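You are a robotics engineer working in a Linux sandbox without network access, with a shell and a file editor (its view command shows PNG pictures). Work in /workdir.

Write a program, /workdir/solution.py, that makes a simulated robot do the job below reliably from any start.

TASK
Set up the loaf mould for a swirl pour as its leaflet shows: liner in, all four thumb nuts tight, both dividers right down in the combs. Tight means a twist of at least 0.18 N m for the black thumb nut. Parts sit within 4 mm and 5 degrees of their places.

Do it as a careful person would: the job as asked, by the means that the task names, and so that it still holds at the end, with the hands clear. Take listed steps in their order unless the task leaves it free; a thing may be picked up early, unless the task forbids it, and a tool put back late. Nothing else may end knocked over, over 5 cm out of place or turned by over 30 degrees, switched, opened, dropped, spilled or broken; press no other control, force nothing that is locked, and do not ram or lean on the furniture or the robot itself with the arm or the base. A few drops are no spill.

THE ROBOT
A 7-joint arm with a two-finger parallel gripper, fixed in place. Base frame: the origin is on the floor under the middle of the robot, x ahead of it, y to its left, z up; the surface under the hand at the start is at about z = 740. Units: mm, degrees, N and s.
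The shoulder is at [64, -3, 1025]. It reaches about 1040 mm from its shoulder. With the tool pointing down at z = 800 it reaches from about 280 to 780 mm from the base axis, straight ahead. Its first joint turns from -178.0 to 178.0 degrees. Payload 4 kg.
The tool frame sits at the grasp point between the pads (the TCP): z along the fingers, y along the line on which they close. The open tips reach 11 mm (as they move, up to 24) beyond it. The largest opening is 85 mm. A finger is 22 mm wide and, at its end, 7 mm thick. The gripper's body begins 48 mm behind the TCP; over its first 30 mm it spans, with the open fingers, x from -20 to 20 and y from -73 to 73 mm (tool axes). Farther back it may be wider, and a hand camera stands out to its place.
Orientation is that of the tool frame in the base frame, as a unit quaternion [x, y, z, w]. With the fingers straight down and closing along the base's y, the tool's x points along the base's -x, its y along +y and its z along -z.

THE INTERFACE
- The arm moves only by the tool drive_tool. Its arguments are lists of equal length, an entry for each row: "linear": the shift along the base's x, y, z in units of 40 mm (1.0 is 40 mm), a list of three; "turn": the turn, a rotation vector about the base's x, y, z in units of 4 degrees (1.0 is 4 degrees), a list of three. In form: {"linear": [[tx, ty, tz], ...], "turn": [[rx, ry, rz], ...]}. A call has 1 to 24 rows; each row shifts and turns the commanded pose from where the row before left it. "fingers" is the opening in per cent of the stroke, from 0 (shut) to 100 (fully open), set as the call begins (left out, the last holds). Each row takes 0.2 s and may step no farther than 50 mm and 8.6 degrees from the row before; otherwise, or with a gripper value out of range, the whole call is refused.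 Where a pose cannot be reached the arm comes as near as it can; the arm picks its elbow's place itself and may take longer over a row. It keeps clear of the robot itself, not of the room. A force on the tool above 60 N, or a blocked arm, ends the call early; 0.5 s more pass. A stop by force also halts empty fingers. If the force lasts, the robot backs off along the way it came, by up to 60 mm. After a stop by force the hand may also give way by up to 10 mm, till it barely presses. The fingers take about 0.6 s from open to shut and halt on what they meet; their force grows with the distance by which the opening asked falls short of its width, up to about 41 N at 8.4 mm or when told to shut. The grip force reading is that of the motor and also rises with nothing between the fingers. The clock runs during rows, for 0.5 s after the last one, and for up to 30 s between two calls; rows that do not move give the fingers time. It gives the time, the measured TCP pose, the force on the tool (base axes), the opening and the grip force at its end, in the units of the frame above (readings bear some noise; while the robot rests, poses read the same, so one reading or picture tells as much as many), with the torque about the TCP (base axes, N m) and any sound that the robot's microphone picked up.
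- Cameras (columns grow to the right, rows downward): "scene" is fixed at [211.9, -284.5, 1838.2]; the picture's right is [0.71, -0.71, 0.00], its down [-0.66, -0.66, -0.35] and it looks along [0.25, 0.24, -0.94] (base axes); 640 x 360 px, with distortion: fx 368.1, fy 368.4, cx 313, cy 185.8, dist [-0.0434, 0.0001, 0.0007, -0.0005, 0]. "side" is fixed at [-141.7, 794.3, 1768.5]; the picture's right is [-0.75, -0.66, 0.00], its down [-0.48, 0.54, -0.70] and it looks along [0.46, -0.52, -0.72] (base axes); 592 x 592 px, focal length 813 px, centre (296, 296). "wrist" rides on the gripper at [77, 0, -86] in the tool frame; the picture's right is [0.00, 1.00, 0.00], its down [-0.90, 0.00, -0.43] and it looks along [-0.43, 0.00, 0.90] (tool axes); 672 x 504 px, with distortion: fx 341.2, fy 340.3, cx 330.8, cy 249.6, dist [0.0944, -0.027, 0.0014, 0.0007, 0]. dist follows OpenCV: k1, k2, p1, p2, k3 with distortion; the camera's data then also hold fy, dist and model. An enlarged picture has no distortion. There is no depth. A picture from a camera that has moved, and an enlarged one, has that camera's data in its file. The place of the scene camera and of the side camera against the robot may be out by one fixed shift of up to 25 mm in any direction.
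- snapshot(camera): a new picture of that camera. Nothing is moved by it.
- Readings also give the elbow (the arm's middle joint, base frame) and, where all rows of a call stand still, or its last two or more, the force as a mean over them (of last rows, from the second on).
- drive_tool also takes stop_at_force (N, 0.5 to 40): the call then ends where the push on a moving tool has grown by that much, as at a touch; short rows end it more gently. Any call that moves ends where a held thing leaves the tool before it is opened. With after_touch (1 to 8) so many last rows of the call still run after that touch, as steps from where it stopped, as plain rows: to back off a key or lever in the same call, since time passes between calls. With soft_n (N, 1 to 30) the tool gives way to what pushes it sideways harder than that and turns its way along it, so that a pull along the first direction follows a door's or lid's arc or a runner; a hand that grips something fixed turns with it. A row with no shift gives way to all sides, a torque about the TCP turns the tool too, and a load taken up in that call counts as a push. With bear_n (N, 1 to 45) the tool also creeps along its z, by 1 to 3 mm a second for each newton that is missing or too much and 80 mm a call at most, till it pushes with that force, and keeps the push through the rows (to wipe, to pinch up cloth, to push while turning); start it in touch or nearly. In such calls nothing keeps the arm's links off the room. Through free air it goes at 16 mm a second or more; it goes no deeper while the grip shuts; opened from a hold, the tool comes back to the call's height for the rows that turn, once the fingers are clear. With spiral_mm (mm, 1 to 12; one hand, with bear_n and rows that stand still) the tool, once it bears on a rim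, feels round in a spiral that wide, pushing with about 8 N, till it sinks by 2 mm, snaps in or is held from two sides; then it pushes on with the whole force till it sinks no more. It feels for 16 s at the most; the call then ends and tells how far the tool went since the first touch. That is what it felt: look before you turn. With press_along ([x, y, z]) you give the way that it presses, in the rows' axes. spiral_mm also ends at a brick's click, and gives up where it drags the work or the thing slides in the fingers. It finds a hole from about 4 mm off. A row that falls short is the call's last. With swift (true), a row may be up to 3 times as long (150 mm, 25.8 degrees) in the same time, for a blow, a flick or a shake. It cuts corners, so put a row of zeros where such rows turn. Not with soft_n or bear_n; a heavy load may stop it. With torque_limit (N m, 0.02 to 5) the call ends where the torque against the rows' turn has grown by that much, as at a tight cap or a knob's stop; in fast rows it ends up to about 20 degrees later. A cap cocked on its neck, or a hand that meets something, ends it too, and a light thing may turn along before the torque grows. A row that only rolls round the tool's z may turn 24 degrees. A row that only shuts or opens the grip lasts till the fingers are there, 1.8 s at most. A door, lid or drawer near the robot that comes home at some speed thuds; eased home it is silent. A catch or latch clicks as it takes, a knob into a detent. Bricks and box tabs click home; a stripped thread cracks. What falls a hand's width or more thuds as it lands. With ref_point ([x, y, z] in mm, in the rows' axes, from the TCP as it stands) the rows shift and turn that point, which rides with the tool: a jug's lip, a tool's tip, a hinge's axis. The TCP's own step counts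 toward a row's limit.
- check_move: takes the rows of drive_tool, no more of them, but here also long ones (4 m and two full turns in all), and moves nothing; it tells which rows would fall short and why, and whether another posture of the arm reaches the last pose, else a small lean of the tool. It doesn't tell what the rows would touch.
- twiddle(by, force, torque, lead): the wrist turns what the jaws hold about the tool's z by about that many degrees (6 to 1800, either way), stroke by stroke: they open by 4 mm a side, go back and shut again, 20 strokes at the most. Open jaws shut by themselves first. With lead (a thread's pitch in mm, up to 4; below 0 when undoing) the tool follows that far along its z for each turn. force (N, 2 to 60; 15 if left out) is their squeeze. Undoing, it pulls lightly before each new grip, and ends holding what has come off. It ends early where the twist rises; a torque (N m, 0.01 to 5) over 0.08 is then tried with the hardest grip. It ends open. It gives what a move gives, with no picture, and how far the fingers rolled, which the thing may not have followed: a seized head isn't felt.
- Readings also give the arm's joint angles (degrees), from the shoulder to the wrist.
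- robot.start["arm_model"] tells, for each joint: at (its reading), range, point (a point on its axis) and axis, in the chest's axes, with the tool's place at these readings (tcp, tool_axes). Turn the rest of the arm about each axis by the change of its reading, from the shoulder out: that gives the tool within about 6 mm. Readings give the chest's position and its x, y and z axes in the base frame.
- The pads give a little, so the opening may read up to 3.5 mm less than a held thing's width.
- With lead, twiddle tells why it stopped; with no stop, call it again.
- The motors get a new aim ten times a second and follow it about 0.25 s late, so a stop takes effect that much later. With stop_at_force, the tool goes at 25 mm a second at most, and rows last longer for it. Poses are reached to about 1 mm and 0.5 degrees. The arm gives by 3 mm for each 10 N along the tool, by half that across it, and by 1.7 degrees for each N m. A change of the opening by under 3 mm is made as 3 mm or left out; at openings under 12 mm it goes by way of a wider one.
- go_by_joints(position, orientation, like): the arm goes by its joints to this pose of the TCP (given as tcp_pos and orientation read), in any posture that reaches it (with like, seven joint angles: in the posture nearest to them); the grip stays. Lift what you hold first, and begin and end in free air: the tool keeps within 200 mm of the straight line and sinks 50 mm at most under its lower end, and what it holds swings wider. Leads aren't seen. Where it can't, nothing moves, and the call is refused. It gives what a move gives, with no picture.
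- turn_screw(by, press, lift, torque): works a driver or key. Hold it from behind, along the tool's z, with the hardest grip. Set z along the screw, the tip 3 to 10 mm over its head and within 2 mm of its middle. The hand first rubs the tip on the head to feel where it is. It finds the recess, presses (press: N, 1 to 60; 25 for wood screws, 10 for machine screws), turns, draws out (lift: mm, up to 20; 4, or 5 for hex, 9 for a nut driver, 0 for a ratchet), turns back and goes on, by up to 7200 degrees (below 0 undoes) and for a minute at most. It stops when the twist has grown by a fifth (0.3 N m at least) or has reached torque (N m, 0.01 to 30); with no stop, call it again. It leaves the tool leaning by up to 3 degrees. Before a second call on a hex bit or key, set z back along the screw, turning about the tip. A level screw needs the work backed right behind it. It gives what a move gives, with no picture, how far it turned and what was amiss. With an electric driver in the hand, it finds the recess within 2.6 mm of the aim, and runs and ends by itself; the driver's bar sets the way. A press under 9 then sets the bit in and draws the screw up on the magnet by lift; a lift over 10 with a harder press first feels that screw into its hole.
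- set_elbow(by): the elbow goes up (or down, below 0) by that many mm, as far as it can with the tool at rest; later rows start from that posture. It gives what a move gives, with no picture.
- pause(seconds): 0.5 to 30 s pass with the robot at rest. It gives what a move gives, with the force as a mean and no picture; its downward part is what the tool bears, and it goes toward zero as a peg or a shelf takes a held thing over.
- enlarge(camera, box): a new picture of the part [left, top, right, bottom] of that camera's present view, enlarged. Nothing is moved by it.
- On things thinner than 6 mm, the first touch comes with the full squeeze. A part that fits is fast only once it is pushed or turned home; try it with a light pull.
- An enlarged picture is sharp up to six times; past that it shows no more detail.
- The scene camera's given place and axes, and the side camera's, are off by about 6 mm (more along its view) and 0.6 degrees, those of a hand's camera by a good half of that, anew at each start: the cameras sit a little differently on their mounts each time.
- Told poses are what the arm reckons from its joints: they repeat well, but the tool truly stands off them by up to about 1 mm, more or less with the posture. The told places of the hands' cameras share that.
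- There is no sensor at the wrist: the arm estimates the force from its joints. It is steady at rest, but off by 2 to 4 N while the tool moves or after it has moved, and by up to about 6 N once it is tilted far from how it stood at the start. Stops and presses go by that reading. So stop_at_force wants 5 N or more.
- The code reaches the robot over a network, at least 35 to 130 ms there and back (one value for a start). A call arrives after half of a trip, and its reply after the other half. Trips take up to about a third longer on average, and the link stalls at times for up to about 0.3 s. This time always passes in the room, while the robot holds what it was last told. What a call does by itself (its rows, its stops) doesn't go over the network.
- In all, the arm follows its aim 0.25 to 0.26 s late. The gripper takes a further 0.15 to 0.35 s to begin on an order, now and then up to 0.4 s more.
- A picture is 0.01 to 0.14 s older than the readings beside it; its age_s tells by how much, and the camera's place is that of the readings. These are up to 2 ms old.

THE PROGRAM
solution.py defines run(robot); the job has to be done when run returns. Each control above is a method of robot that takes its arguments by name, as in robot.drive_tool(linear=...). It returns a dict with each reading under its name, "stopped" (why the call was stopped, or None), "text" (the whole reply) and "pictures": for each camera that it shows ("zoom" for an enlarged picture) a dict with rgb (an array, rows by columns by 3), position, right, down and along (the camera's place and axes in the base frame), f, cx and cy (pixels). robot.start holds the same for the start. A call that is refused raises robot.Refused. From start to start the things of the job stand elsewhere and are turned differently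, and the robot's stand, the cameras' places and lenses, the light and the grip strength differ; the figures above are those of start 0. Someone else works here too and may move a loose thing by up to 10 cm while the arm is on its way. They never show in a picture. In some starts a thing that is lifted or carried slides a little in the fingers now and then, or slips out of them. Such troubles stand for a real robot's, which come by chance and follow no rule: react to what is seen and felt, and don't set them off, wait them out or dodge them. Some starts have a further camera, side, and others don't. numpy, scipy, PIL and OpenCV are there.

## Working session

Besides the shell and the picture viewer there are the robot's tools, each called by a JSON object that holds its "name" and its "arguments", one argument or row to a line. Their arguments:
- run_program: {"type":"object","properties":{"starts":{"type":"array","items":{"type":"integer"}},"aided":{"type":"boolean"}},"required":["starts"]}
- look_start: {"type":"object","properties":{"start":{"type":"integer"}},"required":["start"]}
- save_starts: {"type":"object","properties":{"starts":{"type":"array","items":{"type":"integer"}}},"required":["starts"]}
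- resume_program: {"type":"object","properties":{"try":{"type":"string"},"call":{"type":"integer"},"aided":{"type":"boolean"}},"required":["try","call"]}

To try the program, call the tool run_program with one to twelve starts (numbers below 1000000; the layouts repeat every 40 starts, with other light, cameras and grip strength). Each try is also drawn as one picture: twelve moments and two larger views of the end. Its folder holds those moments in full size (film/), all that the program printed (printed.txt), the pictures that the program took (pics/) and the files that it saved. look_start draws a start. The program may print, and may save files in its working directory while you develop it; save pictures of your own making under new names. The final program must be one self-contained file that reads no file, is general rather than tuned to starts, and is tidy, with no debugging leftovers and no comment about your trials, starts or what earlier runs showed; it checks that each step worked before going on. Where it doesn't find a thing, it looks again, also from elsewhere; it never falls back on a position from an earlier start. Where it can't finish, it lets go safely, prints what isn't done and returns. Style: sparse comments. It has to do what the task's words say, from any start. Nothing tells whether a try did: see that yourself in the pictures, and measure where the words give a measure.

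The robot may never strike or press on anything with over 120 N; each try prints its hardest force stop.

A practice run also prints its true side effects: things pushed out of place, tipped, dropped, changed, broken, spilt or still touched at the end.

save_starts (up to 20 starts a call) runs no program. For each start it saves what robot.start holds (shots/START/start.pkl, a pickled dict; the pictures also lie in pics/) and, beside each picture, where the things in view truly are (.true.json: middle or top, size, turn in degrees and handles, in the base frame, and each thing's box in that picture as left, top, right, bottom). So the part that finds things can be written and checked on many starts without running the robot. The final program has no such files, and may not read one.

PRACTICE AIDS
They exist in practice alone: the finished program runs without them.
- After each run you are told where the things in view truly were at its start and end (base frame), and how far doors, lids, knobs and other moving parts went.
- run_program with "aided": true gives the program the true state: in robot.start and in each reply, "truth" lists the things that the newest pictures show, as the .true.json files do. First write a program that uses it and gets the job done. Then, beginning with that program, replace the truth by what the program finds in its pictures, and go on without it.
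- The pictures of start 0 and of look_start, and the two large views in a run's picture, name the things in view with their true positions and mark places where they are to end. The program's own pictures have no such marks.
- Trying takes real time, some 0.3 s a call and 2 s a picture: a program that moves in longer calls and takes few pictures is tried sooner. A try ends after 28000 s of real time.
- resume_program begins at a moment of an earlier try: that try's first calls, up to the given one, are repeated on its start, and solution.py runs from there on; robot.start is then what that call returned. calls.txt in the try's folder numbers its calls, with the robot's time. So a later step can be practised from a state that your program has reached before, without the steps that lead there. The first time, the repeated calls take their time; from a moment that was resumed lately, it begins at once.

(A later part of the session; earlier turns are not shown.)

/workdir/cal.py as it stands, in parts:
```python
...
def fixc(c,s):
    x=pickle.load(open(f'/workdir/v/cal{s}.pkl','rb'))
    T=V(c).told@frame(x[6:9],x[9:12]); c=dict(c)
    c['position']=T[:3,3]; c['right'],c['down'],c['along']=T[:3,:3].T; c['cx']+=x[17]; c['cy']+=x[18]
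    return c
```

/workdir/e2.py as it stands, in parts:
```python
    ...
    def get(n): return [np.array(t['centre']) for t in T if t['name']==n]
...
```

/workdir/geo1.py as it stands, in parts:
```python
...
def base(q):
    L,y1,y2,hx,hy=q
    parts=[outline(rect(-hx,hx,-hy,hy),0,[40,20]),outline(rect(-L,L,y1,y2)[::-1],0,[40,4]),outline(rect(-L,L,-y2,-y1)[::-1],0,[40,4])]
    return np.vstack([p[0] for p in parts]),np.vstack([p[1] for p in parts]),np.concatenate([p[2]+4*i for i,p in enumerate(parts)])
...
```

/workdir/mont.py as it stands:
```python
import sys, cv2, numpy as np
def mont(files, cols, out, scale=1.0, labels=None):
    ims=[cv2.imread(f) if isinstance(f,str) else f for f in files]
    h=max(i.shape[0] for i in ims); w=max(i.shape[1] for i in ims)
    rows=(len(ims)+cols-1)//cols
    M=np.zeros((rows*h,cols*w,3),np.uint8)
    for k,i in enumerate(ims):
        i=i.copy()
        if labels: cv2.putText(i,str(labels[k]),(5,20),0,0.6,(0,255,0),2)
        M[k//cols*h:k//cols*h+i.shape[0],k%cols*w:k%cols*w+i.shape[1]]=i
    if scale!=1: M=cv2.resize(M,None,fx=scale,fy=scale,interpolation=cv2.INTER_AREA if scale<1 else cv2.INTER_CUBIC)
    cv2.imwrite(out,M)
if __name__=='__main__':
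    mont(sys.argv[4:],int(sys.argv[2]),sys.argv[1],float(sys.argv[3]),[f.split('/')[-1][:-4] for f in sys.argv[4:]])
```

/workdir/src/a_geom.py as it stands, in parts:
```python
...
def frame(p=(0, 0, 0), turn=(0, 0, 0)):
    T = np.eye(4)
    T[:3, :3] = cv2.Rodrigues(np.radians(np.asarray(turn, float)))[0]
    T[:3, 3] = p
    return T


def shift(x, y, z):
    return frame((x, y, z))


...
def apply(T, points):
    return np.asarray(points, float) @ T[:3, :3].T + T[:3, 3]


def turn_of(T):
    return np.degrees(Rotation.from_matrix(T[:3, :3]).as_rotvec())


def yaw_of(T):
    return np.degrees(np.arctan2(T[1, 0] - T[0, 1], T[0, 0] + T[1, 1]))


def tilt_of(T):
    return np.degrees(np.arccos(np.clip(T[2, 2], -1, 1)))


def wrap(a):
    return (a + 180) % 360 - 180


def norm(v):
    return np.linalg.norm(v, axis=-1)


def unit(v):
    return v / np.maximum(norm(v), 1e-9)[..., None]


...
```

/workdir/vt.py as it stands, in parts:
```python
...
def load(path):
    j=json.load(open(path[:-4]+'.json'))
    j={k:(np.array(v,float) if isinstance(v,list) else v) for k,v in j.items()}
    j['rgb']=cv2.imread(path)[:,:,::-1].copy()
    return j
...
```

View /workdir/v/a.png

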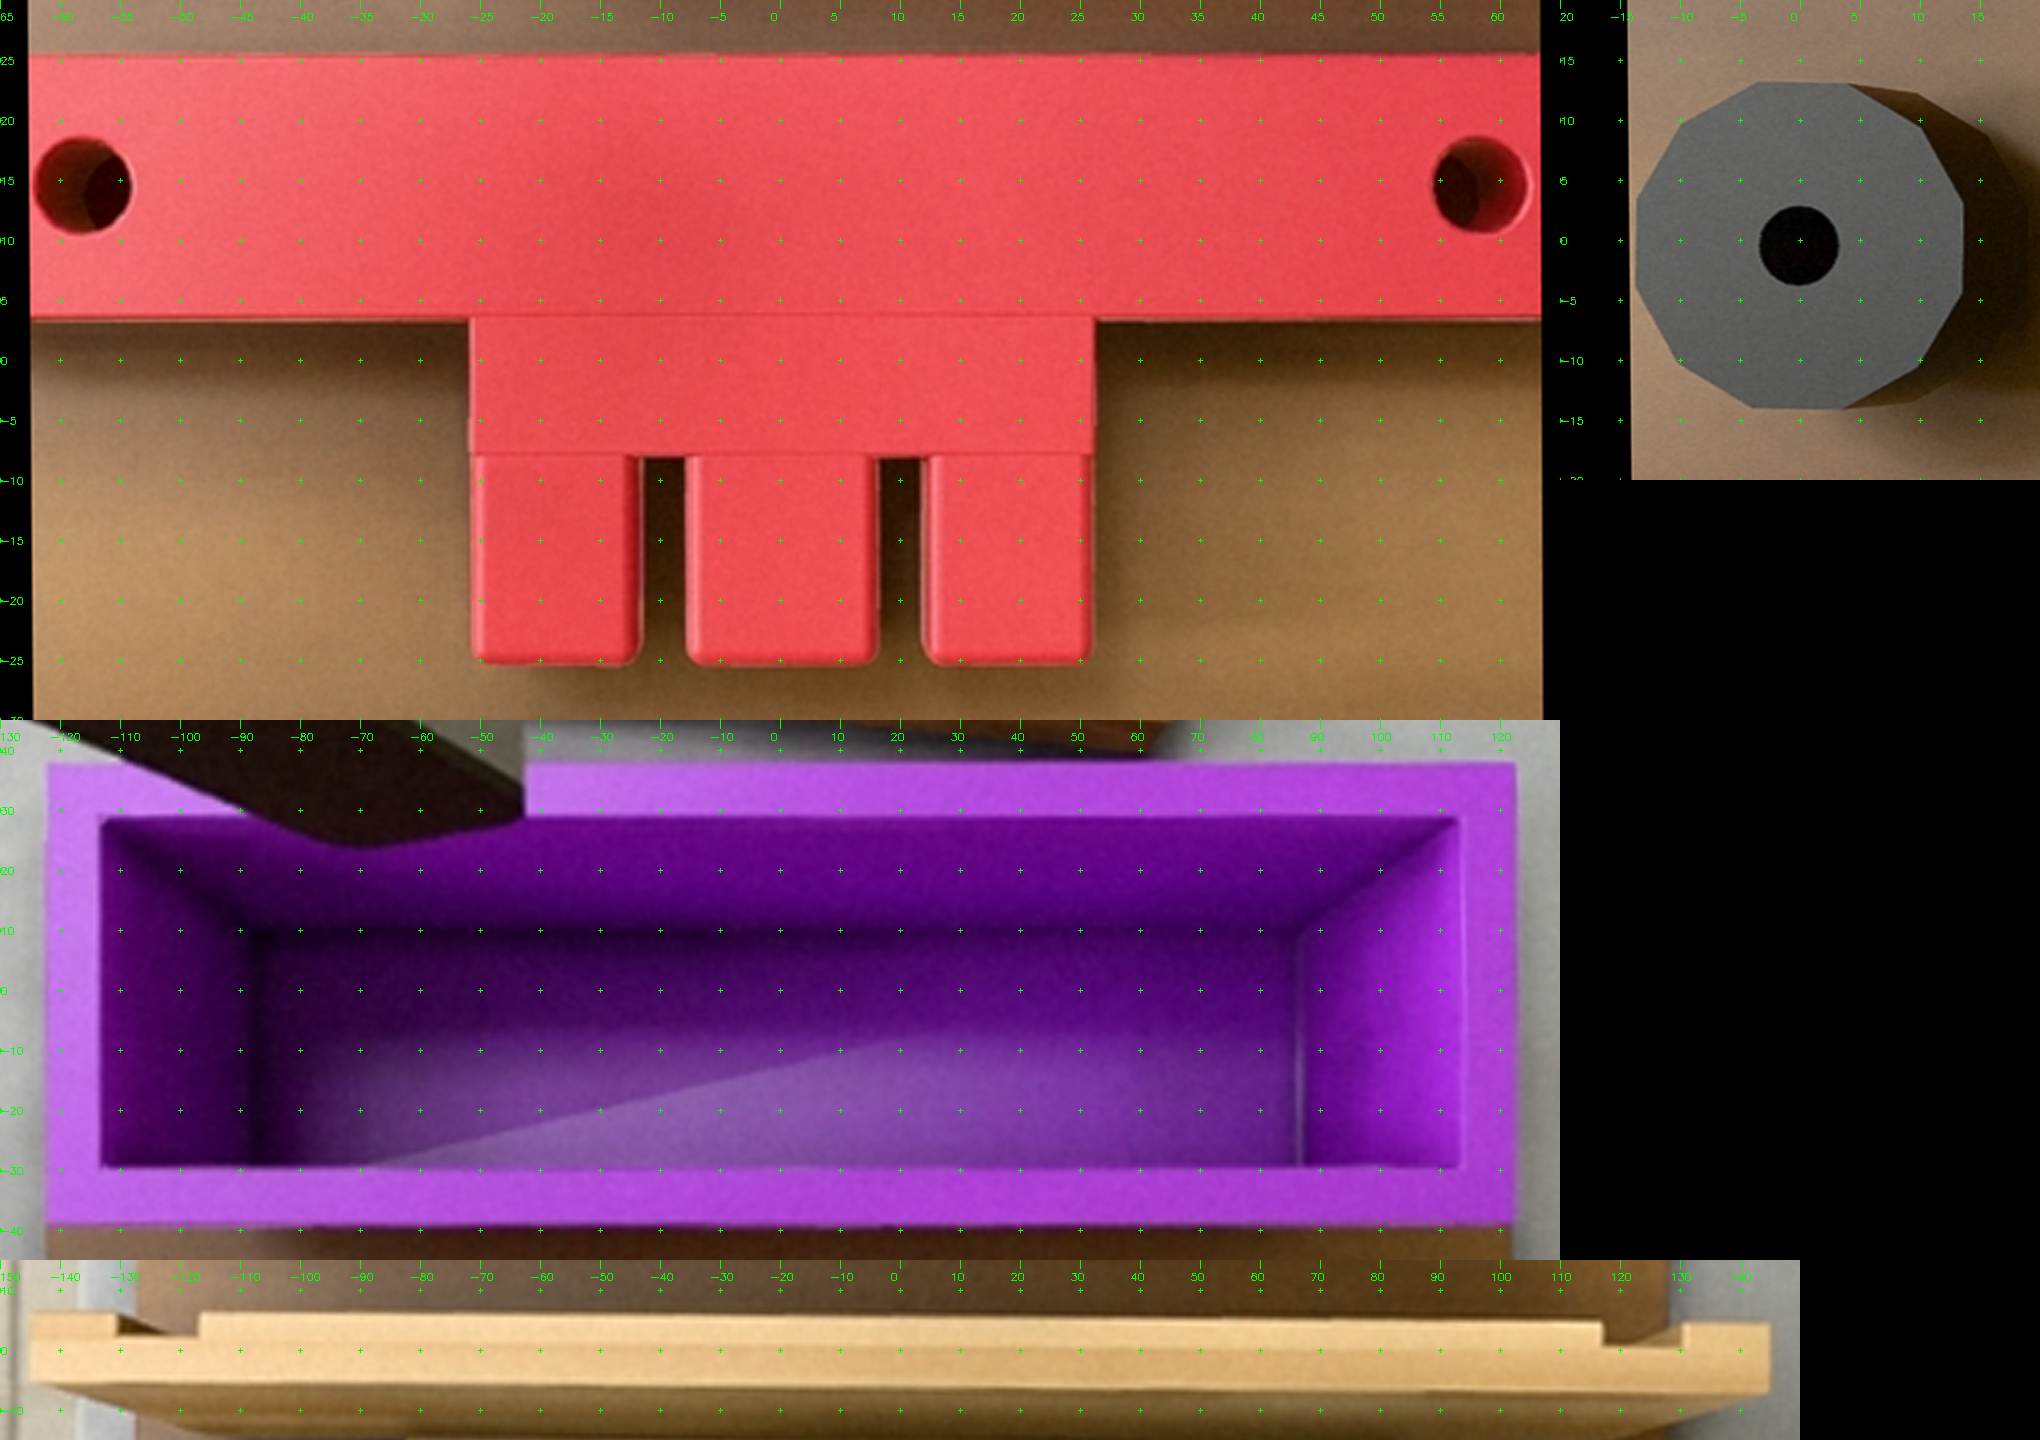

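```bash
cd /workdir; cat > src/b_shapes.py <<'E'

# ---------------------------------------------------------------- the parts
# A part's frame lies in the middle of its top face, x along its length, z up.

def rectangle(x0, x1, y0, y1):
    return [(x0, y0), (x1, y0), (x1, y1), (x0, y1)]


def ring(radius, sides=12, x=0.0):
    angles = np.arange(sides) * 2 * np.pi / sides
    return [(x + radius * np.cos(a), radius * np.sin(a)) for a in angles]


class Shape:
    """Outlines run with the part on their left; the part is the brighter side in its colour mix."""

    def __init__(self, name, mix, outlines, boxes, size, half_turn):
        self.name, self.mix, self.size, self.half_turn = name, np.float32(mix), size, half_turn
        self.boxes = np.array(boxes)
        points, along, edge = [], [], []
        for outline in outlines:
            corners = np.c_[np.array(outline, float), np.zeros(len(outline))]
            for a, b in zip(corners, np.roll(corners, -1, 0)):
                count = max(1, int(1.8 * np.sqrt(norm(b - a))))
                number = edge[-1] + 1 if edge else 0
                for k in range(count):
                    points.append(a + (b - a) * (k + 1) / (count + 1))
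                    along.append(unit(b - a))
                    edge.append(number)
        self.points, self.along, self.edge = np.array(points), np.array(along), np.array(edge)
        self.out = np.cross(self.along, (0, 0, 1))


TABLE_Z = 740.0
BOARD = 11.0
WALL_Y, DADO_X, WALL_TOP = 39.5, 123.65, 69.0
ROD_X, ROD_Y, ROD_TOP = 135.0, 58.0, 97.0
RODS = [(sx * ROD_X, sy * ROD_Y) for sx in (-1, 1) for sy in (-1, 1)]

BASE = Shape('base', (2, 0, -1),
             [rectangle(-165, 165, -75, 75), rectangle(-145.8, 145.8, 33, 46)[::-1],
              rectangle(-145.8, 145.8, -46, -33)[::-1]],
             [box((-165, 165), (-75, 75), (-20, 0))]
             + [box((x - 4, x + 4), (y - 4, y + 4), (0, ROD_TOP)) for x, y in RODS],
             (330, 150, 20), True)
LONG = Shape('long wall', (2, 0, -1),
             [[(-145, -6), (145, -6), (145, 6), (130.3, 6), (130.3, 2), (117, 2), (117, 6),
               (-117, 6), (-117, 2), (-130.3, 2), (-130.3, 6), (-145, 6)]],
             [box((-145, 145), (-6, 2), (-77, 0)), box((-117, 117), (2, 6), (-77, 0)),
              box((130.3, 145), (2, 6), (-77, 0)), box((-145, -130.3), (2, 6), (-77, 0))],
             (290, 12, 77), False)
SHORT = Shape('short wall', (2, 0, -1), [rectangle(-37, 37, -6, 6)],
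              [box((-37, 37), (-6, 6), (-69, 0))], (74, 12, 69), True)
LINER = Shape('liner', (0.5, -0.5, 1.3),
              [rectangle(-122.5, 122.5, -38.5, 38.5), rectangle(-113.3, 113.3, -29.3, 29.3)[::-1]],
              [box((-122.5, 122.5), (-38.5, 38.5), (-3, 0)), box((-116.5, 116.5), (-32.5, 32.5), (-73, 0))],
              (245, 77, 73), True)
COMB = Shape('comb', (2, -1, -1),
             [[(72, 11), (-72, 11), (-72, -11), (-26, -11), (-26, -40), (-11.9, -40), (-11.9, -22.5),
               (-8.1, -22.5), (-8.1, -40), (8.1, -40), (8.1, -22.5), (11.9, -22.5), (11.9, -40),
               (26, -40), (26, -11), (72, -11)], ring(4, x=-ROD_Y)[::-1], ring(4, x=ROD_Y)[::-1]],
             [box((-72, 72), (-11, 11), (-14, 0)), box((-26, 26), (-40, -11), (-8, 0))],
             (144, 51, 14), False)
DIVIDER = Shape('divider', (0.3, 0.5, 0.7), [rectangle(-111.5, 111.5, -1.5, 1.5)],
                [box((-111.5, 111.5), (-1.5, 1.5), (-100, 0))], (223, 3, 100), True)
NUT = Shape('nut', (-0.8, -0.6, -0.1), [ring(14)], [box((-14, 14), (-14, 14), (-15, 0))], (28, 28, 15), True)


def tip_reach(gap):
    return 24.2 - 0.94 * (57.15 - np.sqrt(57.15 ** 2 - (gap / 2 - 5) ** 2))


def hand_boxes(gap):
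    h, tip = gap / 2, tip_reach(gap)
    boxes = [box((-20, 20), (-45, 45), (-80, -48)), box((-38, 38), (-45, 45), (-150, -72))]
    for s in (-1, 1):
        boxes += [box((-11, 11), (s * h, s * (h + 7.5)), (tip - 40, tip)),
                  box((-11, 11), (s * h, s * (h + 14)), (tip - 45, tip - 18)),
                  box((-14, 14), (s * h, s * (h + 30)), (tip - 65, tip - 38)),
                  box((-20, 20), (s * min(h + 4, 14), s * (h + 22)), (-75, tip - 46))]
    return np.array(boxes)

E
cat > src/c_vision.py <<'E'

# ---------------------------------------------------------------- seeing

MOUNT = shift(76.85, 0, -86.35) @ ry(-25.51) @ rz(90)


def told_pose(picture):
    T = frame(picture['position'])
    axes = np.c_[picture['right'], picture['down'], picture['along']]
    T[:3, :3] = Rotation.from_matrix(axes).as_matrix()
    return T


def hidden(points, eye, solids):
    """Which points lie behind any of the solids (pose, boxes, margin) as seen from the eye."""
    out = np.zeros(len(points), bool)
    for T, boxes, margin in solids:
        origin = apply(inv(T), eye)
        ray = (apply(inv(T), points) - origin)[:, None]
        ray = np.where(abs(ray) < 1e-9, 1e-9, ray)
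        a, b = (boxes[:, 0] - margin - origin) / ray, (boxes[:, 1] + margin - origin) / ray
        enter, leave = np.minimum(a, b).max(2), np.maximum(a, b).min(2)
        out |= ((enter < leave) & (enter < 1) & (leave > 0)).any(1)
    return out


class View:
    """A picture of the hand camera; `mend` is the camera's true pose against its told one."""

    def __init__(self, picture, gap, mend):
        self.rgb = np.asarray(picture['rgb'])
        self.told = told_pose(picture)
        self.hand = self.told @ inv(MOUNT)
        self.cam = self.told @ mend
        self.f = np.array([picture['f'], picture.get('fy', picture['f'])])
        self.centre = np.array([picture['cx'], picture['cy']]) - 0.5
        self.dist = np.asarray(picture.get('dist', np.zeros(5)), float)
        self.gap = gap

    def channel(self, mix):
        return self.rgb.astype(np.float32) @ np.float32(mix)

    def project(self, points, cam=None):
        q = apply(inv(self.cam if cam is None else cam), points)
        z = np.maximum(q[..., 2], 1e-3)
        x, y = q[..., 0] / z, q[..., 1] / z
        k1, k2, p1, p2, k3 = self.dist
        r2 = np.minimum(x * x + y * y, 2)
        g = 1 + r2 * (k1 + r2 * (k2 + r2 * k3))
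        return np.stack([x * g + 2 * p1 * x * y + p2 * (r2 + 2 * x * x),
                         y * g + p1 * (r2 + 2 * y * y) + 2 * p2 * x * y], -1) * self.f + self.centre

    def inside(self, pixels, border):
        return ((pixels >= border) & (pixels <= np.array(self.rgb.shape[1::-1]) - 1 - border)).all(-1)

    def hand_mask(self, margin=1.5):
        mask = np.zeros(self.rgb.shape[:2], np.uint8)
        for lo, hi in hand_boxes(self.gap):
            steps = np.linspace(lo - margin, hi + margin, 5).T
            points = apply(self.hand, np.stack(np.meshgrid(*steps), -1).reshape(-1, 3))
            ahead = apply(inv(self.cam), points)[:, 2] > 10
            if ahead.sum() > 2:
                cv2.fillConvexPoly(mask, cv2.convexHull(self.project(points[ahead]).astype(np.int32)), 1)
        return mask

    def edges(self, shape, T, width, solids):
        """Seeks the shape's outline within `width` px of where T puts it."""
        points = apply(T, shape.points)
        pixel = self.project(points)
        tangent = unit(self.project(apply(T, shape.points + 0.3 * shape.along)) - pixel)
        normal = tangent[:, ::-1] * (1, -1)
        normal *= np.sign(((self.project(apply(T, shape.points + 0.3 * shape.out)) - pixel) * normal).sum(1))[:, None]
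        blockers = solids + [(T, shape.boxes, -0.3), (self.hand, hand_boxes(self.gap), 1.5)]
        seen = self.inside(pixel, 4) & ~hidden(points, self.cam[:3, 3], blockers)
        steps = np.arange(-width - 2.5, width + 2.6, 0.25)
        grid = (pixel[:, None, None] + steps[:, None, None] * normal[:, None, None]
                + np.arange(-1.5, 2)[:, None] * tangent[:, None, None])
        profile = map_coordinates(self.channel(shape.mix), [grid[..., 1], grid[..., 0]], order=1, mode='nearest')
        fall = -4 * gaussian_filter1d(profile.mean(2), 2.5, axis=1, order=1)
        peak = (fall >= np.roll(fall, 1, 1)) & (fall > np.roll(fall, -1, 1)) & (abs(steps) <= width) & (fall > 5)
        worth = np.where(peak, np.sqrt(abs(fall)) * np.exp(-0.5 * (steps / width) ** 2), 0)
        best, row = np.clip(worth.argmax(1), 1, len(steps) - 2), np.arange(len(points))
        a, b, c = (fall[row, best + k] for k in (-1, 0, 1))
        offset = steps[best] + 0.125 * (a - c) / np.minimum(a - 2 * b + c, -1e-6)
        return seen, seen & peak.any(1), pixel + normal * offset[:, None], normal


def solve(misfit, x, mean, sigma, scale):
    """Robust Gauss-Newton steps on pixel misfits under a Gaussian prior."""
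    for _ in range(4):
        r = misfit(x)
        J = np.stack([(misfit(x + 0.01 * e) - r) / 0.01 for e in np.eye(len(x))], 1)
        weight = 1 / (1 + (r / scale) ** 2) ** 2 / max(scale, 0.5) ** 2
        H = J.T @ (J * weight[:, None]) + np.diag(1 / sigma ** 2)
        x = x - np.linalg.solve(H, J.T @ (weight * r) + (x - mean) / sigma ** 2)
    return x, np.sqrt(np.diag(np.linalg.inv(H)))


class Fit:
    """Pose T of a rigid group of (shape, relative pose), fitted to its edges in some views."""

    def __init__(self, group, T, views, sigma, solids=(), widths=(6, 3, 2, 1.5)):
        sigma, x = np.array(sigma, float), np.zeros(6)
        for width in widths:
            now, self.marks, seen = T @ frame(x[:3], x[3:]), [], []
            for i, (shape, rel) in enumerate(group):
                others = list(solids) + [(now @ r, s.boxes, -0.2) for k, (s, r) in enumerate(group) if k != i]
                for view in views:
                    visible, found, pixel, normal = view.edges(shape, now @ rel, width, others)
                    self.marks.append((view, apply(rel, shape.points[found]), pixel[found], normal[found]))
                    seen.append(visible.sum())

            def misfit(x):
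                pose = T @ frame(x[:3], x[3:])
                return np.concatenate([((view.project(apply(pose, points)) - pixel) * normal).sum(1)
                                       for view, points, pixel, normal in self.marks])

            x, self.sigma = solve(misfit, x, np.zeros(6), sigma, width / 2.5)
        self.T = T @ frame(x[:3], x[3:])
        self.seen, self.hits = sum(seen), int((abs(misfit(x)) < 0.8).sum())
        self.share = self.hits / max(self.seen, 1)


def flat_slopes(views, mix, z, centre, radius, cell):
    """Edge directions of the views, thrown onto the level plane at z and averaged."""
    steps = np.arange(-radius, radius, cell)
    grid = np.stack(np.meshgrid(centre[0] + steps, centre[1] + steps, [z]), -1)[:, :, 0]
    total, count = np.zeros(grid.shape[:2] + (2,), np.float32), np.zeros(grid.shape[:2], np.float32)
    for view in views:
        pixel = view.project(grid).astype(np.float32)
        flat = cv2.GaussianBlur(cv2.remap(view.channel(mix), pixel, None, cv2.INTER_LINEAR), (0, 0), 0.9)
        valid = cv2.erode(cv2.remap(1 - view.hand_mask(), pixel, None, cv2.INTER_NEAREST), np.ones((5, 5)))
        slope = np.stack(np.gradient(flat)[::-1], -1)
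        total += slope / (norm(slope) + 8)[..., None] * valid[..., None]
        count += valid
    return total / np.maximum(count, 1)[..., None], grid


def search(shape, views, z, centre, radius, yaws, count=4, cell=1.5):
    """The best few level poses of the shape with its top at z, as (score, pose)."""
    half = int(norm(shape.points).max() / cell) + 2
    slopes, grid = flat_slopes(views, shape.mix, z, centre, radius + half * cell, cell)
    size = len(slopes) - 2 * half
    along_x, along_y = slopes[..., 0].copy(), slopes[..., 1].copy()
    best, best_yaw = np.full((size, size), -1.0), np.zeros((size, size))
    for yaw in yaws:
        cells = np.rint(apply(rz(yaw), shape.points)[:, :2] / cell).astype(int) + half
        outward = apply(rz(yaw), shape.out)
        score = np.zeros((size, size), np.float32)
        for edge in range(shape.edge[-1] + 1):
            members = np.flatnonzero(shape.edge == edge)
            across = cv2.addWeighted(along_x, -outward[members[0], 0], along_y, -outward[members[0], 1], 0)
            for i, j in cells[members]:
                score += across[j:j + size, i:i + size]
        best_yaw[score > best] = yaw
        best = np.maximum(best, score)
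    found = []
    for _ in range(count):
        j, i = np.unravel_index(best.argmax(), best.shape)
        pose = frame(grid[j + half, i + half]) @ rz(best_yaw[j, i])
        found.append((best[j, i] / len(shape.points), pose))
        local = apply(inv(pose), grid[half:half + size, half:half + size])
        best[(abs(local[..., 0]) < shape.size[0] * 0.6) & (abs(local[..., 1]) < max(shape.size[1] * 0.6, 12))] = -1
    return found

E
cat > ld.py <<'E'
import pickle,glob,time
for f in sorted(glob.glob('/workdir/src/[a-z]_*.py')): exec(compile(open(f).read(),f,'exec'))
np.set_printoptions(precision=2,suppress=True,linewidth=200)
from mont import mont
def pz(T): return f'[{T[0,3]:.2f} {T[1,3]:.2f} {T[2,3]:.2f} y{yaw_of(T):.2f} t{tilt_of(T):.2f}]'
def logviews(s):
    log,T=pickle.load(open(f'/workdir/runs/005_start{s}/log.pkl','rb'))
    x=pickle.load(open(f'/workdir/v/cal{s}.pkl','rb'))
    return {t:View(p,85,frame(x[6:9],x[9:12])) for t,st,p in log},T
E
cat > t1.py <<'E'
from ld import *
ims=[]
for s in (0,1,26,21):
    V,T=logviews(s)
    v=V['b0']; im=v.rgb[:,:,::-1].copy(); c,_=cv2.findContours(v.hand_mask(),0,2); cv2.drawContours(im,c,-1,(0,255,0)); ims.append(im)
    for shape,vs,z,c,r,yaws,n in ((BASE,['over'],760,(500,-60),250,np.arange(0,180,1.5),2),(LONG,['rack'],828,(500,280),200,np.arange(0,360,1),4),(SHORT,['rack'],820,(500,280),200,np.arange(0,180,3),4),(DIVIDER,['rack'],851,(500,280),200,np.arange(0,180,1),4),(LINER,['fit'],824,(500,-350),200,np.arange(0,180,1.5),2),(COMB,['fit'],765,(500,-350),230,np.arange(0,360,3),3)):
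        t=time.time(); vs=[V[k] for k in vs]
        F=search(shape,vs,z,c,r,yaws,n); t=time.time()-t
        print(s,shape.name,f'{t:.1f}s',end=' ')
        for sc,P in F:
            f=Fit([(shape,np.eye(4))],P,vs,(3,3,.3,.05,.05,2),widths=(3,2,1.5))
            print(f'| {sc:.2f} {f.share:.2f}',pz(f.T) if sc>0.4 else '',end='')
        print()
mont(ims[:2]+ims[2:3],3,'v/a.png')
E
python3 t1.py
```

```text
0 base 0.9s | 0.81 1.00 [475.75 -32.19 760.16 y84.53 t0.00]| 0.30 0.31 
0 long wall 0.9s | 0.76 1.00 [419.45 329.33 828.10 y0.63 t0.01]| 0.69 0.97 [418.79 379.32 828.08 y0.64 t0.00]| 0.45 0.46 [440.69 188.59 827.90 y0.69 t0.00]| 0.41 0.32 [383.25 239.36 828.00 y-178.82 t0.00]
0 short wall 0.1s | 0.79 1.00 [485.78 186.90 819.94 y0.82 t0.00]| 0.76 1.00 [355.43 185.44 819.95 y0.55 t0.00]| 0.68 0.81 [528.92 331.74 820.01 y0.47 t0.00]| 0.67 0.81 [528.54 382.81 820.01 y0.69 t0.00]
0 divider 0.2s | 0.80 0.98 [419.93 284.69 851.05 y0.67 t0.00]| 0.78 1.00 [420.64 239.48 850.97 y0.56 t0.00]| 0.59 0.41 [413.76 214.83 851.00 y0.72 t0.00]| 0.56 0.53 [404.50 350.33 851.00 y0.84 t0.00]
0 liner 0.4s | 0.69 0.88 [452.25 -275.59 824.09 y0.01 t0.01]| 0.34 0.39 
0 comb 0.7s | 0.85 0.78 [535.21 -358.62 765.18 y-0.12 t0.00]| 0.81 0.84 [369.58 -358.75 765.13 y0.07 t0.01]| 0.28 0.20 
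1 base 0.9s | 0.79 0.90 [624.91 -39.29 760.00 y91.05 t0.00]| 0.29 0.34 
1 long wall 0.9s | 0.67 0.99 [585.52 339.56 827.93 y-3.48 t0.00]| 0.58 1.00 [588.65 389.41 827.90 y-3.49 t0.00]| 0.42 0.51 [561.27 200.02 827.98 y-3.58 t0.00]| 0.38 0.31 
1 short wall 0.1s | 0.76 0.93 [641.25 192.83 820.00 y176.58 t0.00]| 0.75 0.98 [511.98 200.82 819.96 y176.36 t0.00]| 0.67 0.81 [696.85 333.95 820.00 y176.28 t0.00]| 0.62 0.60 [550.87 293.00 820.02 y177.59 t0.00]
1 divider 0.2s | 0.80 0.97 [582.99 295.04 850.94 y176.49 t0.00]| 0.75 0.97 [580.04 249.97 850.97 y176.48 t0.00]| 0.59 0.49 [553.03 227.14 851.00 y176.03 t0.00]| 0.52 0.52 [620.87 356.92 851.00 y175.91 t0.00]
1 liner 0.4s | 0.59 0.90 [574.32 -275.08 823.87 y-0.16 t0.00]| 0.36 0.43 
1 comb 0.6s | 0.83 0.92 [656.63 -358.54 765.10 y-0.15 t0.01]| 0.83 0.98 [491.21 -358.10 764.97 y-0.19 t0.00]| 0.27 0.15 
26 base 0.9s | 0.81 1.00 [502.11 -130.10 759.81 y83.72 t0.01]| 0.31 0.29 
26 long wall 0.9s | 0.58 0.93 [511.27 250.55 827.99 y-5.71 t0.00]| 0.48 0.86 [516.25 300.16 827.94 y-5.72 t0.00]| 0.46 0.38 [542.18 105.93 827.97 y-5.70 t0.00]| 0.41 0.42 [523.04 160.03 828.00 y174.24 t0.00]
26 short wall 0.1s | 0.77 1.00 [561.66 101.68 819.98 y174.35 t0.00]| 0.77 1.00 [432.60 114.53 819.98 y174.40 t0.00]| 0.69 0.81 [621.42 240.50 820.01 y173.99 t0.00]| 0.64 0.81 [626.57 291.26 820.01 y174.09 t0.00]
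26 divider 0.2s | 0.81 0.59 [507.30 206.32 850.97 y174.35 t0.00]| 0.75 0.98 [502.68 161.15 850.95 y174.28 t0.00]| 0.57 0.41 [481.83 140.10 851.00 y174.41 t0.00]| 0.53 0.50 [516.10 250.18 851.00 y173.58 t0.00]
26 liner 0.4s | 0.58 0.87 [501.06 -373.43 824.10 y0.10 t0.01]| 0.32 0.38 
26 comb 0.7s | 0.85 0.79 [583.64 -456.20 765.19 y0.13 t0.00]| 0.83 0.83 [418.48 -456.71 765.14 y0.25 t0.01]| 0.29 0.27 
21 base 0.9s | 0.81 1.00 [456.06 -33.38 759.82 y92.53 t0.00]| 0.29 0.32 
21 long wall 0.9s | 0.77 0.96 [507.88 352.95 828.08 y-6.92 t0.00]| 0.68 0.99 [513.92 402.55 828.11 y-6.91 t0.00]| 0.48 0.44 [489.81 213.25 827.99 y173.08 t0.00]| 0.38 0.53 
21 short wall 0.1s | 0.78 1.00 [554.92 203.02 820.00 y173.10 t0.00]| 0.70 1.00 [425.77 218.67 820.04 y173.35 t0.00]| 0.69 0.81 [616.92 340.63 820.02 y173.00 t0.00]| 0.64 0.76 [623.16 391.29 820.02 y172.64 t0.00]
21 divider 0.2s | 0.81 0.64 [502.61 308.08 851.01 y172.67 t0.00]| 0.76 0.95 [497.14 263.79 851.01 y173.08 t0.00]| 0.62 0.41 [485.19 242.42 851.00 y173.19 t0.00]| 0.55 0.43 [493.62 376.59 851.00 y172.86 t0.00]
21 liner 0.4s | 0.73 0.94 [460.56 -276.85 824.22 y3.01 t0.00]| 0.30 0.34 
21 comb 0.7s | 0.87 0.81 [547.85 -355.40 765.12 y2.89 t0.00]| 0.83 0.86 [382.54 -364.19 765.12 y2.88 t0.01]| 0.29 0.17 
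```

View /workdir/v/a.png

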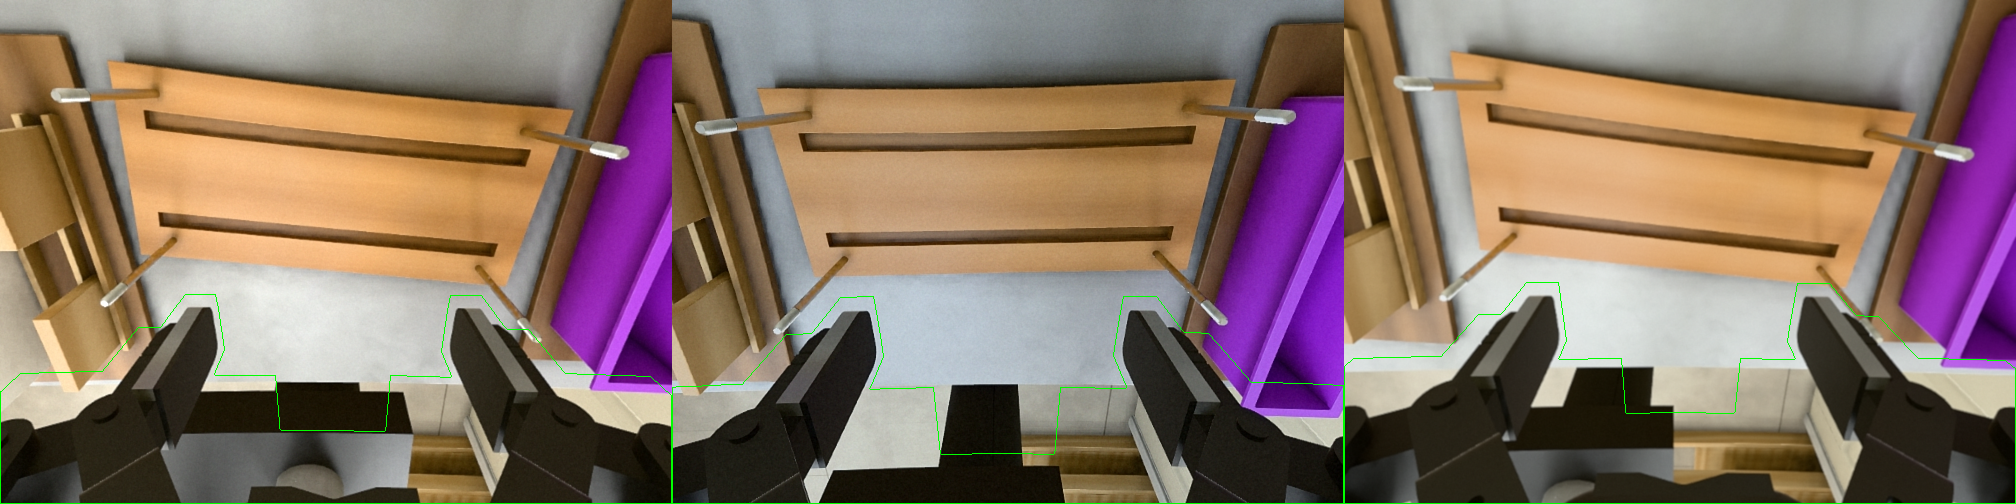

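```bash
cd /workdir; cat >> src/c_vision.py <<'E'

def calibrate(views, base):
    """The camera's mounting error and the base's pose, from views of the bare base."""
    x = np.zeros(12)
    sigma = np.array([20, 20, 20, 0.1, 0.1, 5, 4, 4, 5, 0.5, 0.5, 0.5])
    for width in (14, 8, 4, 2, 1.5):
        marks, seen = [], 0
        for view in views:
            view.cam = view.told @ frame(x[6:9], x[9:])
            visible, found, pixel, normal = view.edges(BASE, base @ frame(x[:3], x[3:6]), width, [])
            marks.append((view, BASE.points[found], pixel[found], normal[found]))
            seen += visible.sum()

        def misfit(x):
            pose, mend = base @ frame(x[:3], x[3:6]), frame(x[6:9], x[9:])
            return np.concatenate([((view.project(apply(pose, points), view.told @ mend) - pixel) * normal).sum(1)
                                   for view, points, pixel, normal in marks])

        x, _ = solve(misfit, x, np.zeros(12), sigma, width / 2.5)
    return frame(x[6:9], x[9:]), base @ frame(x[:3], x[3:6]), (abs(misfit(x)) < 0.8).sum() / max(seen, 1)

E
cat > src/d_arm.py <<'E'

# ---------------------------------------------------------------- moving

class Trouble(Exception):
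    pass


def pointing_down(p, yaw, pitch=0.0):
    return frame(p) @ rz(yaw) @ rx(180) @ ry(pitch)


class Arm:
    def __init__(self, robot):
        self.robot = robot
        model = robot.start['arm_model']
        joints = np.array(model['point'])
        self.shoulder = np.array(robot.start['chest position']) + (*joints[0, :2], joints[1, 2])
        self.upper, self.fore = norm(joints[3] - joints[1]), norm(joints[5] - joints[3])
        self.wrist = norm(model['tcp'] - joints[5])
        self.mend, self.bias = np.eye(4), np.zeros(3)
        self.take(robot.start)

    def take(self, reply):
        self.reply, self.stopped, self.resting = reply, reply['stopped'], False
        self.pose = frame(reply['tcp_pos'] + self.bias)
        self.pose[:3, :3] = Rotation.from_quat(reply['orientation']).as_matrix()
        self.gap, self.force = reply['finger_gap'], np.array(reply['wrist_force'])

    def pause(self, seconds=0.5):
        self.take(self.robot.pause(seconds=seconds))
        self.resting = True

    def look(self, box=None):
        if not self.resting:
            self.pause()
        if box is None:
            picture = self.robot.snapshot(camera='wrist')['pictures']['wrist']
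        else:
            picture = self.robot.enlarge(camera='wrist', box=[int(b) for b in box])['pictures']['zoom']
        view = View(picture, self.gap, self.mend)
        self.pose, self.bias = view.hand, view.hand[:3, 3] - self.reply['tcp_pos']
        return view

    def posture(self, T):
        """Joint angles with the elbow on top, or None out of reach."""
        d = apply(T, (0, 0, -self.wrist)) - self.shoulder
        length, a, b = norm(d), self.upper, self.fore
        if not abs(a - b) < length < a + b:
            return None
        j1 = np.degrees(np.arctan2(d[1], d[0]))
        j2 = np.degrees(np.arccos(d[2] / length) - np.arccos((a * a + length ** 2 - b * b) / (2 * a * length)))
        j4 = np.degrees(np.arccos((length ** 2 - a * a - b * b) / (2 * a * b)))
        R = inv(rz(j1) @ ry(j2 + j4)) @ T
        j5, j7 = -np.degrees(np.arctan2(R[1, 2], R[0, 2])), 180 - np.degrees(np.arctan2(R[2, 1], -R[2, 0]))
        return np.array([j1, j2, 0, j4, j5, tilt_of(R), wrap(j7)])

    def reaches(self, T):
        j = self.posture(T)
        return j is not None and 24 < j[3] < 138 and abs(j[4]) < 100 and 14 < j[5] < 112 and abs(j[6]) < 168

    def drawn_in(self, T):
        """T, or the nearest pose toward the shoulder that the stretched arm still reaches."""
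        d = apply(T, (0, 0, -self.wrist)) - self.shoulder
        room = np.sqrt(max((self.upper + self.fore - 18) ** 2 - d[2] ** 2, 0))
        return shift(*(-unit(d[:2]) * max(norm(d[:2]) - room, 0)), 0) @ T

    def heading(self, T):
        j = self.posture(self.drawn_in(T))
        return j[0] - j[4] * np.cos(np.radians(j[5])) * -1 + j[6]

    def rows(self, poses, **options):
        for first in range(0, len(poses), 24):
            steps = list(zip([self.pose] + poses[first:first + 23], poses[first:first + 24]))
            self.take(self.robot.drive_tool(linear=[((b - a)[:3, 3] / 40).tolist() for a, b in steps],
                                            turn=[(turn_of(b @ inv(a)) / 4).tolist() for a, b in steps], **options))
            if self.stopped:
                return

    def line(self, a, b, step):
        spin = self.heading(b) - self.heading(a)
        rest = turn_of(rz(-spin) @ b @ inv(a))
        count = int(max(norm((b - a)[:3, 3]) / step, (abs(spin) + norm(rest)) / 8)) + 1
        return [at(rz(spin * u) @ frame(turn=rest * u) @ a, (a + (b - a) * u)[:3, 3])
                for u in np.arange(1, count + 1) / count]

    def go(self, *waypoints, step=40.0, **options):
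        poses = [self.pose]
        for T in waypoints:
            poses += self.line(poses[-1], T, step)
        self.rows(poses[1:], **options)

    def open_to(self, gap):
        self.take(self.robot.drive_tool(linear=[[0, 0, 0]], turn=[[0, 0, 0]],
                                        fingers=float(np.clip(gap / 0.85, 0, 100))))

E
sed -i 's/j\[0\] - j\[4\] \* np.cos(np.radians(j\[5\])) \* -1 + j\[6\]/j[0] + j[4] * np.cos(np.radians(j[5])) + j[6]/' src/d_arm.py
cat > dev.py <<'E'

import pickle, time, os, sys
np.set_printoptions(precision=2,suppress=True,linewidth=200)
_L=open('log.txt','w'); _T0=time.time(); _N=[0]; _V=[]
def log(*a):
    print(f'{time.time()-_T0:5.0f} #{_N[0]}',*a,file=_L); _L.flush()
def pz(T): return f'[{T[0,3]:.2f} {T[1,3]:.2f} {T[2,3]:.2f} y{yaw_of(T):.2f} t{tilt_of(T):.2f}]'
def p6(T): return f'{T[:3,3]}{turn_of(T)}'
class Spy:
    def __init__(s,r): s._r=r; s.start=r.start; s.Refused=r.Refused; s.truth=r.start.get('truth'); s.quiet=False
    def __getattr__(s,n):
        f=getattr(s._r,n)
        def g(**kw):
            r=f(**kw); _N[0]+=1
            if 'truth' in r: s.truth=r['truth']
            if 'tcp_pos' in r and n not in('snapshot','enlarge'):
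                k={a:b for a,b in kw.items() if a not in('linear','turn','position','orientation','like')}
                d=np.sum(kw['linear'],0)*40 if 'linear' in kw else ''
                extra=[l for l in r['text'].split('\n') if not l.startswith(('t:','tcp_pos','orientation','wrist_force','moment','finger_gap','grip_force','joint','elbow','chest'))]
                if n!='pause' or extra: log('   .',n,len(kw.get('linear',[])),d,k,'t',r['t'],r['tcp_pos'],'F',r['wrist_force'],'M',r['moment'],'g',r['finger_gap'],r['grip_force'],'j',np.round(r['joint angles']).astype(int),r['stopped'] or '',*extra)
            return r
        return g
_look=Arm.look
def look(s,box=None):
    v=_look(s,box); v.n=_N[0]
    pickle.dump({k:x for k,x in v.__dict__.items() if k!='rgb'},open(f'view{v.n:04d}.pkl','wb'))
    return v
Arm.look=look
E
cat > mk.sh <<'E'
#!/bin/bash
cd /workdir; cat src/[a-z]_*.py dev.py "$@" > solution.py; python3 -m py_compile solution.py
E
chmod +x mk.sh
cat > e3.py <<'E'
def run(robot):
    robot=Spy(robot); a=Arm(robot)
    log(os.getcwd(), os.path.exists('/workdir/src'))
    a.go(at(a.pose,(*a.pose[:2,3],1100)),pointing_down((440,-60,1150),0,25.5))
    v=a.look(); sc,B=search(BASE,[v],760,(500,-60),250,np.arange(0,180,1.5),1)[0]
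    B=Fit([(BASE,np.eye(4))],B,[v],(5,5,5,.3,.3,2)).T; log(sc,pz(B))
    vs=[v]
    for yaw in (90,0,-90):
        T=pointing_down(B[:3,3]+(0,0,190),yaw); log(a.posture(T),a.heading(T)); a.go(T); vs.append(a.look())
    D,B,q=calibrate(vs,B); a.mend=D; log(p6(D),pz(B),q)
    T=pointing_down(B[:3,3]+(0,0,130),-90)
    rng=np.random.default_rng(0)
    for k in range(4):
        a.go(T); v=a.look(); log('err',p6(at(v.hand@inv(T),(v.hand-T)[:3,3])),pz(Fit([(BASE,np.eye(4))],B,[v],(3,3,1,.1,.1,1)).T))
    for d in ([.3,0,0],[.3,0,0],[-.3,0,0],[0,.3,0],[0,-.6,0],[0,0,-.5],[0,0,-5],[0,0,-20],[0,0,25]):
        p=a.pose; a.go(shift(*d)@p,step=4); v=a.look(); log(d,p6(at(v.hand@inv(p),(v.hand-p)[:3,3])),pz(Fit([(BASE,np.eye(4))],B,[v],(3,3,1,.1,.1,1)).T))
    for d in ([0,0,.1],[0,0,.1],[0,0,-.2],[.2,0,0]):
        p=a.pose; a.go(at(frame(turn=d)@p,p[:3,3])); v=a.look(); log(d,p6(at(v.hand@inv(p),(v.hand-p)[:3,3])),pz(Fit([(BASE,np.eye(4))],B,[v],(3,3,1,.1,.1,1)).T))
    for k in range(3):
        p=a.pose; a.pause(1.0); v=a.look(); log('rest',p6(at(v.hand@inv(p),(v.hand-p)[:3,3])),pz(Fit([(BASE,np.eye(4))],B,[v],(3,3,1,.1,.1,1)).T))
E
./mk.sh e3.py
```

```text
(no output)
```

{"name": "run_program", "arguments": {
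  "starts": [0]
}}

```text
start 0: the program ran to its end; ended at 66 s after 70 calls; force stops 0; side effects: none; picture: runs/006_start0/film.png
truly, at the start (base frame, mm): grooved mould base middle [476.0, -32.0, 798.0], turned -95.0 degrees; purple mould liner middle [452.0, -275.0, 787.0], turned -90.0 degrees; long mould wall middle [419.0, 380.0, 789.0], turned 1.0 degrees; short mould wall middle [356.0, 186.0, 785.0], turned -89.0 degrees; red comb clamp middle [369.0, -373.0, 758.0], turned -90.0 degrees; swirl divider middle [420.0, 284.0, 801.0], turned 1.0 degrees; long mould wall middle [419.0, 330.0, 789.0], turned 1.0 degrees; short mould wall middle [486.0, 188.0, 785.0], turned -89.0 degrees; red comb clamp middle [535.0, -373.0, 758.0], turned -90.0 degrees; swirl divider middle [420.0, 239.0, 801.0], turned 1.0 degrees; black thumb nut middle [364.0, -438.0, 758.0], turned -76.0 degrees; black thumb nut middle [417.0, -447.0, 758.0], turned 0.0 degrees; black thumb nut middle [499.0, -483.0, 752.0], turned 162.0 degrees; black thumb nut middle [558.0, -487.0, 750.0], turned -63.0 degrees; slotted parts board middle [420.0, 282.0, 753.0], turned -89.0 degrees
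truly, at the end (base frame, mm): grooved mould base middle [476.0, -32.0, 798.0], turned -95.0 degrees; purple mould liner middle [452.0, -275.0, 787.0], turned -90.0 degrees; long mould wall middle [419.0, 380.0, 789.0], turned 1.0 degrees; short mould wall middle [356.0, 186.0, 785.0], turned -89.0 degrees; red comb clamp middle [369.0, -373.0, 758.0], turned -90.0 degrees; swirl divider middle [420.0, 284.0, 801.0], turned 1.0 degrees; long mould wall middle [419.0, 330.0, 789.0], turned 1.0 degrees; short mould wall middle [486.0, 188.0, 785.0], turned -89.0 degrees; red comb clamp middle [535.0, -373.0, 758.0], turned -90.0 degrees; swirl divider middle [420.0, 239.0, 801.0], turned 1.0 degrees; black thumb nut middle [364.0, -438.0, 758.0], turned -76.0 degrees; black thumb nut middle [417.0, -447.0, 758.0], turned 0.0 degrees; black thumb nut middle [499.0, -483.0, 752.0], turned 162.0 degrees; black thumb nut middle [558.0, -487.0, 750.0], turned -63.0 degrees; slotted parts board middle [420.0, 282.0, 753.0], turned -89.0 degrees; fittings board middle [452.0, -350.0, 745.0], turned -90.0 degrees
```

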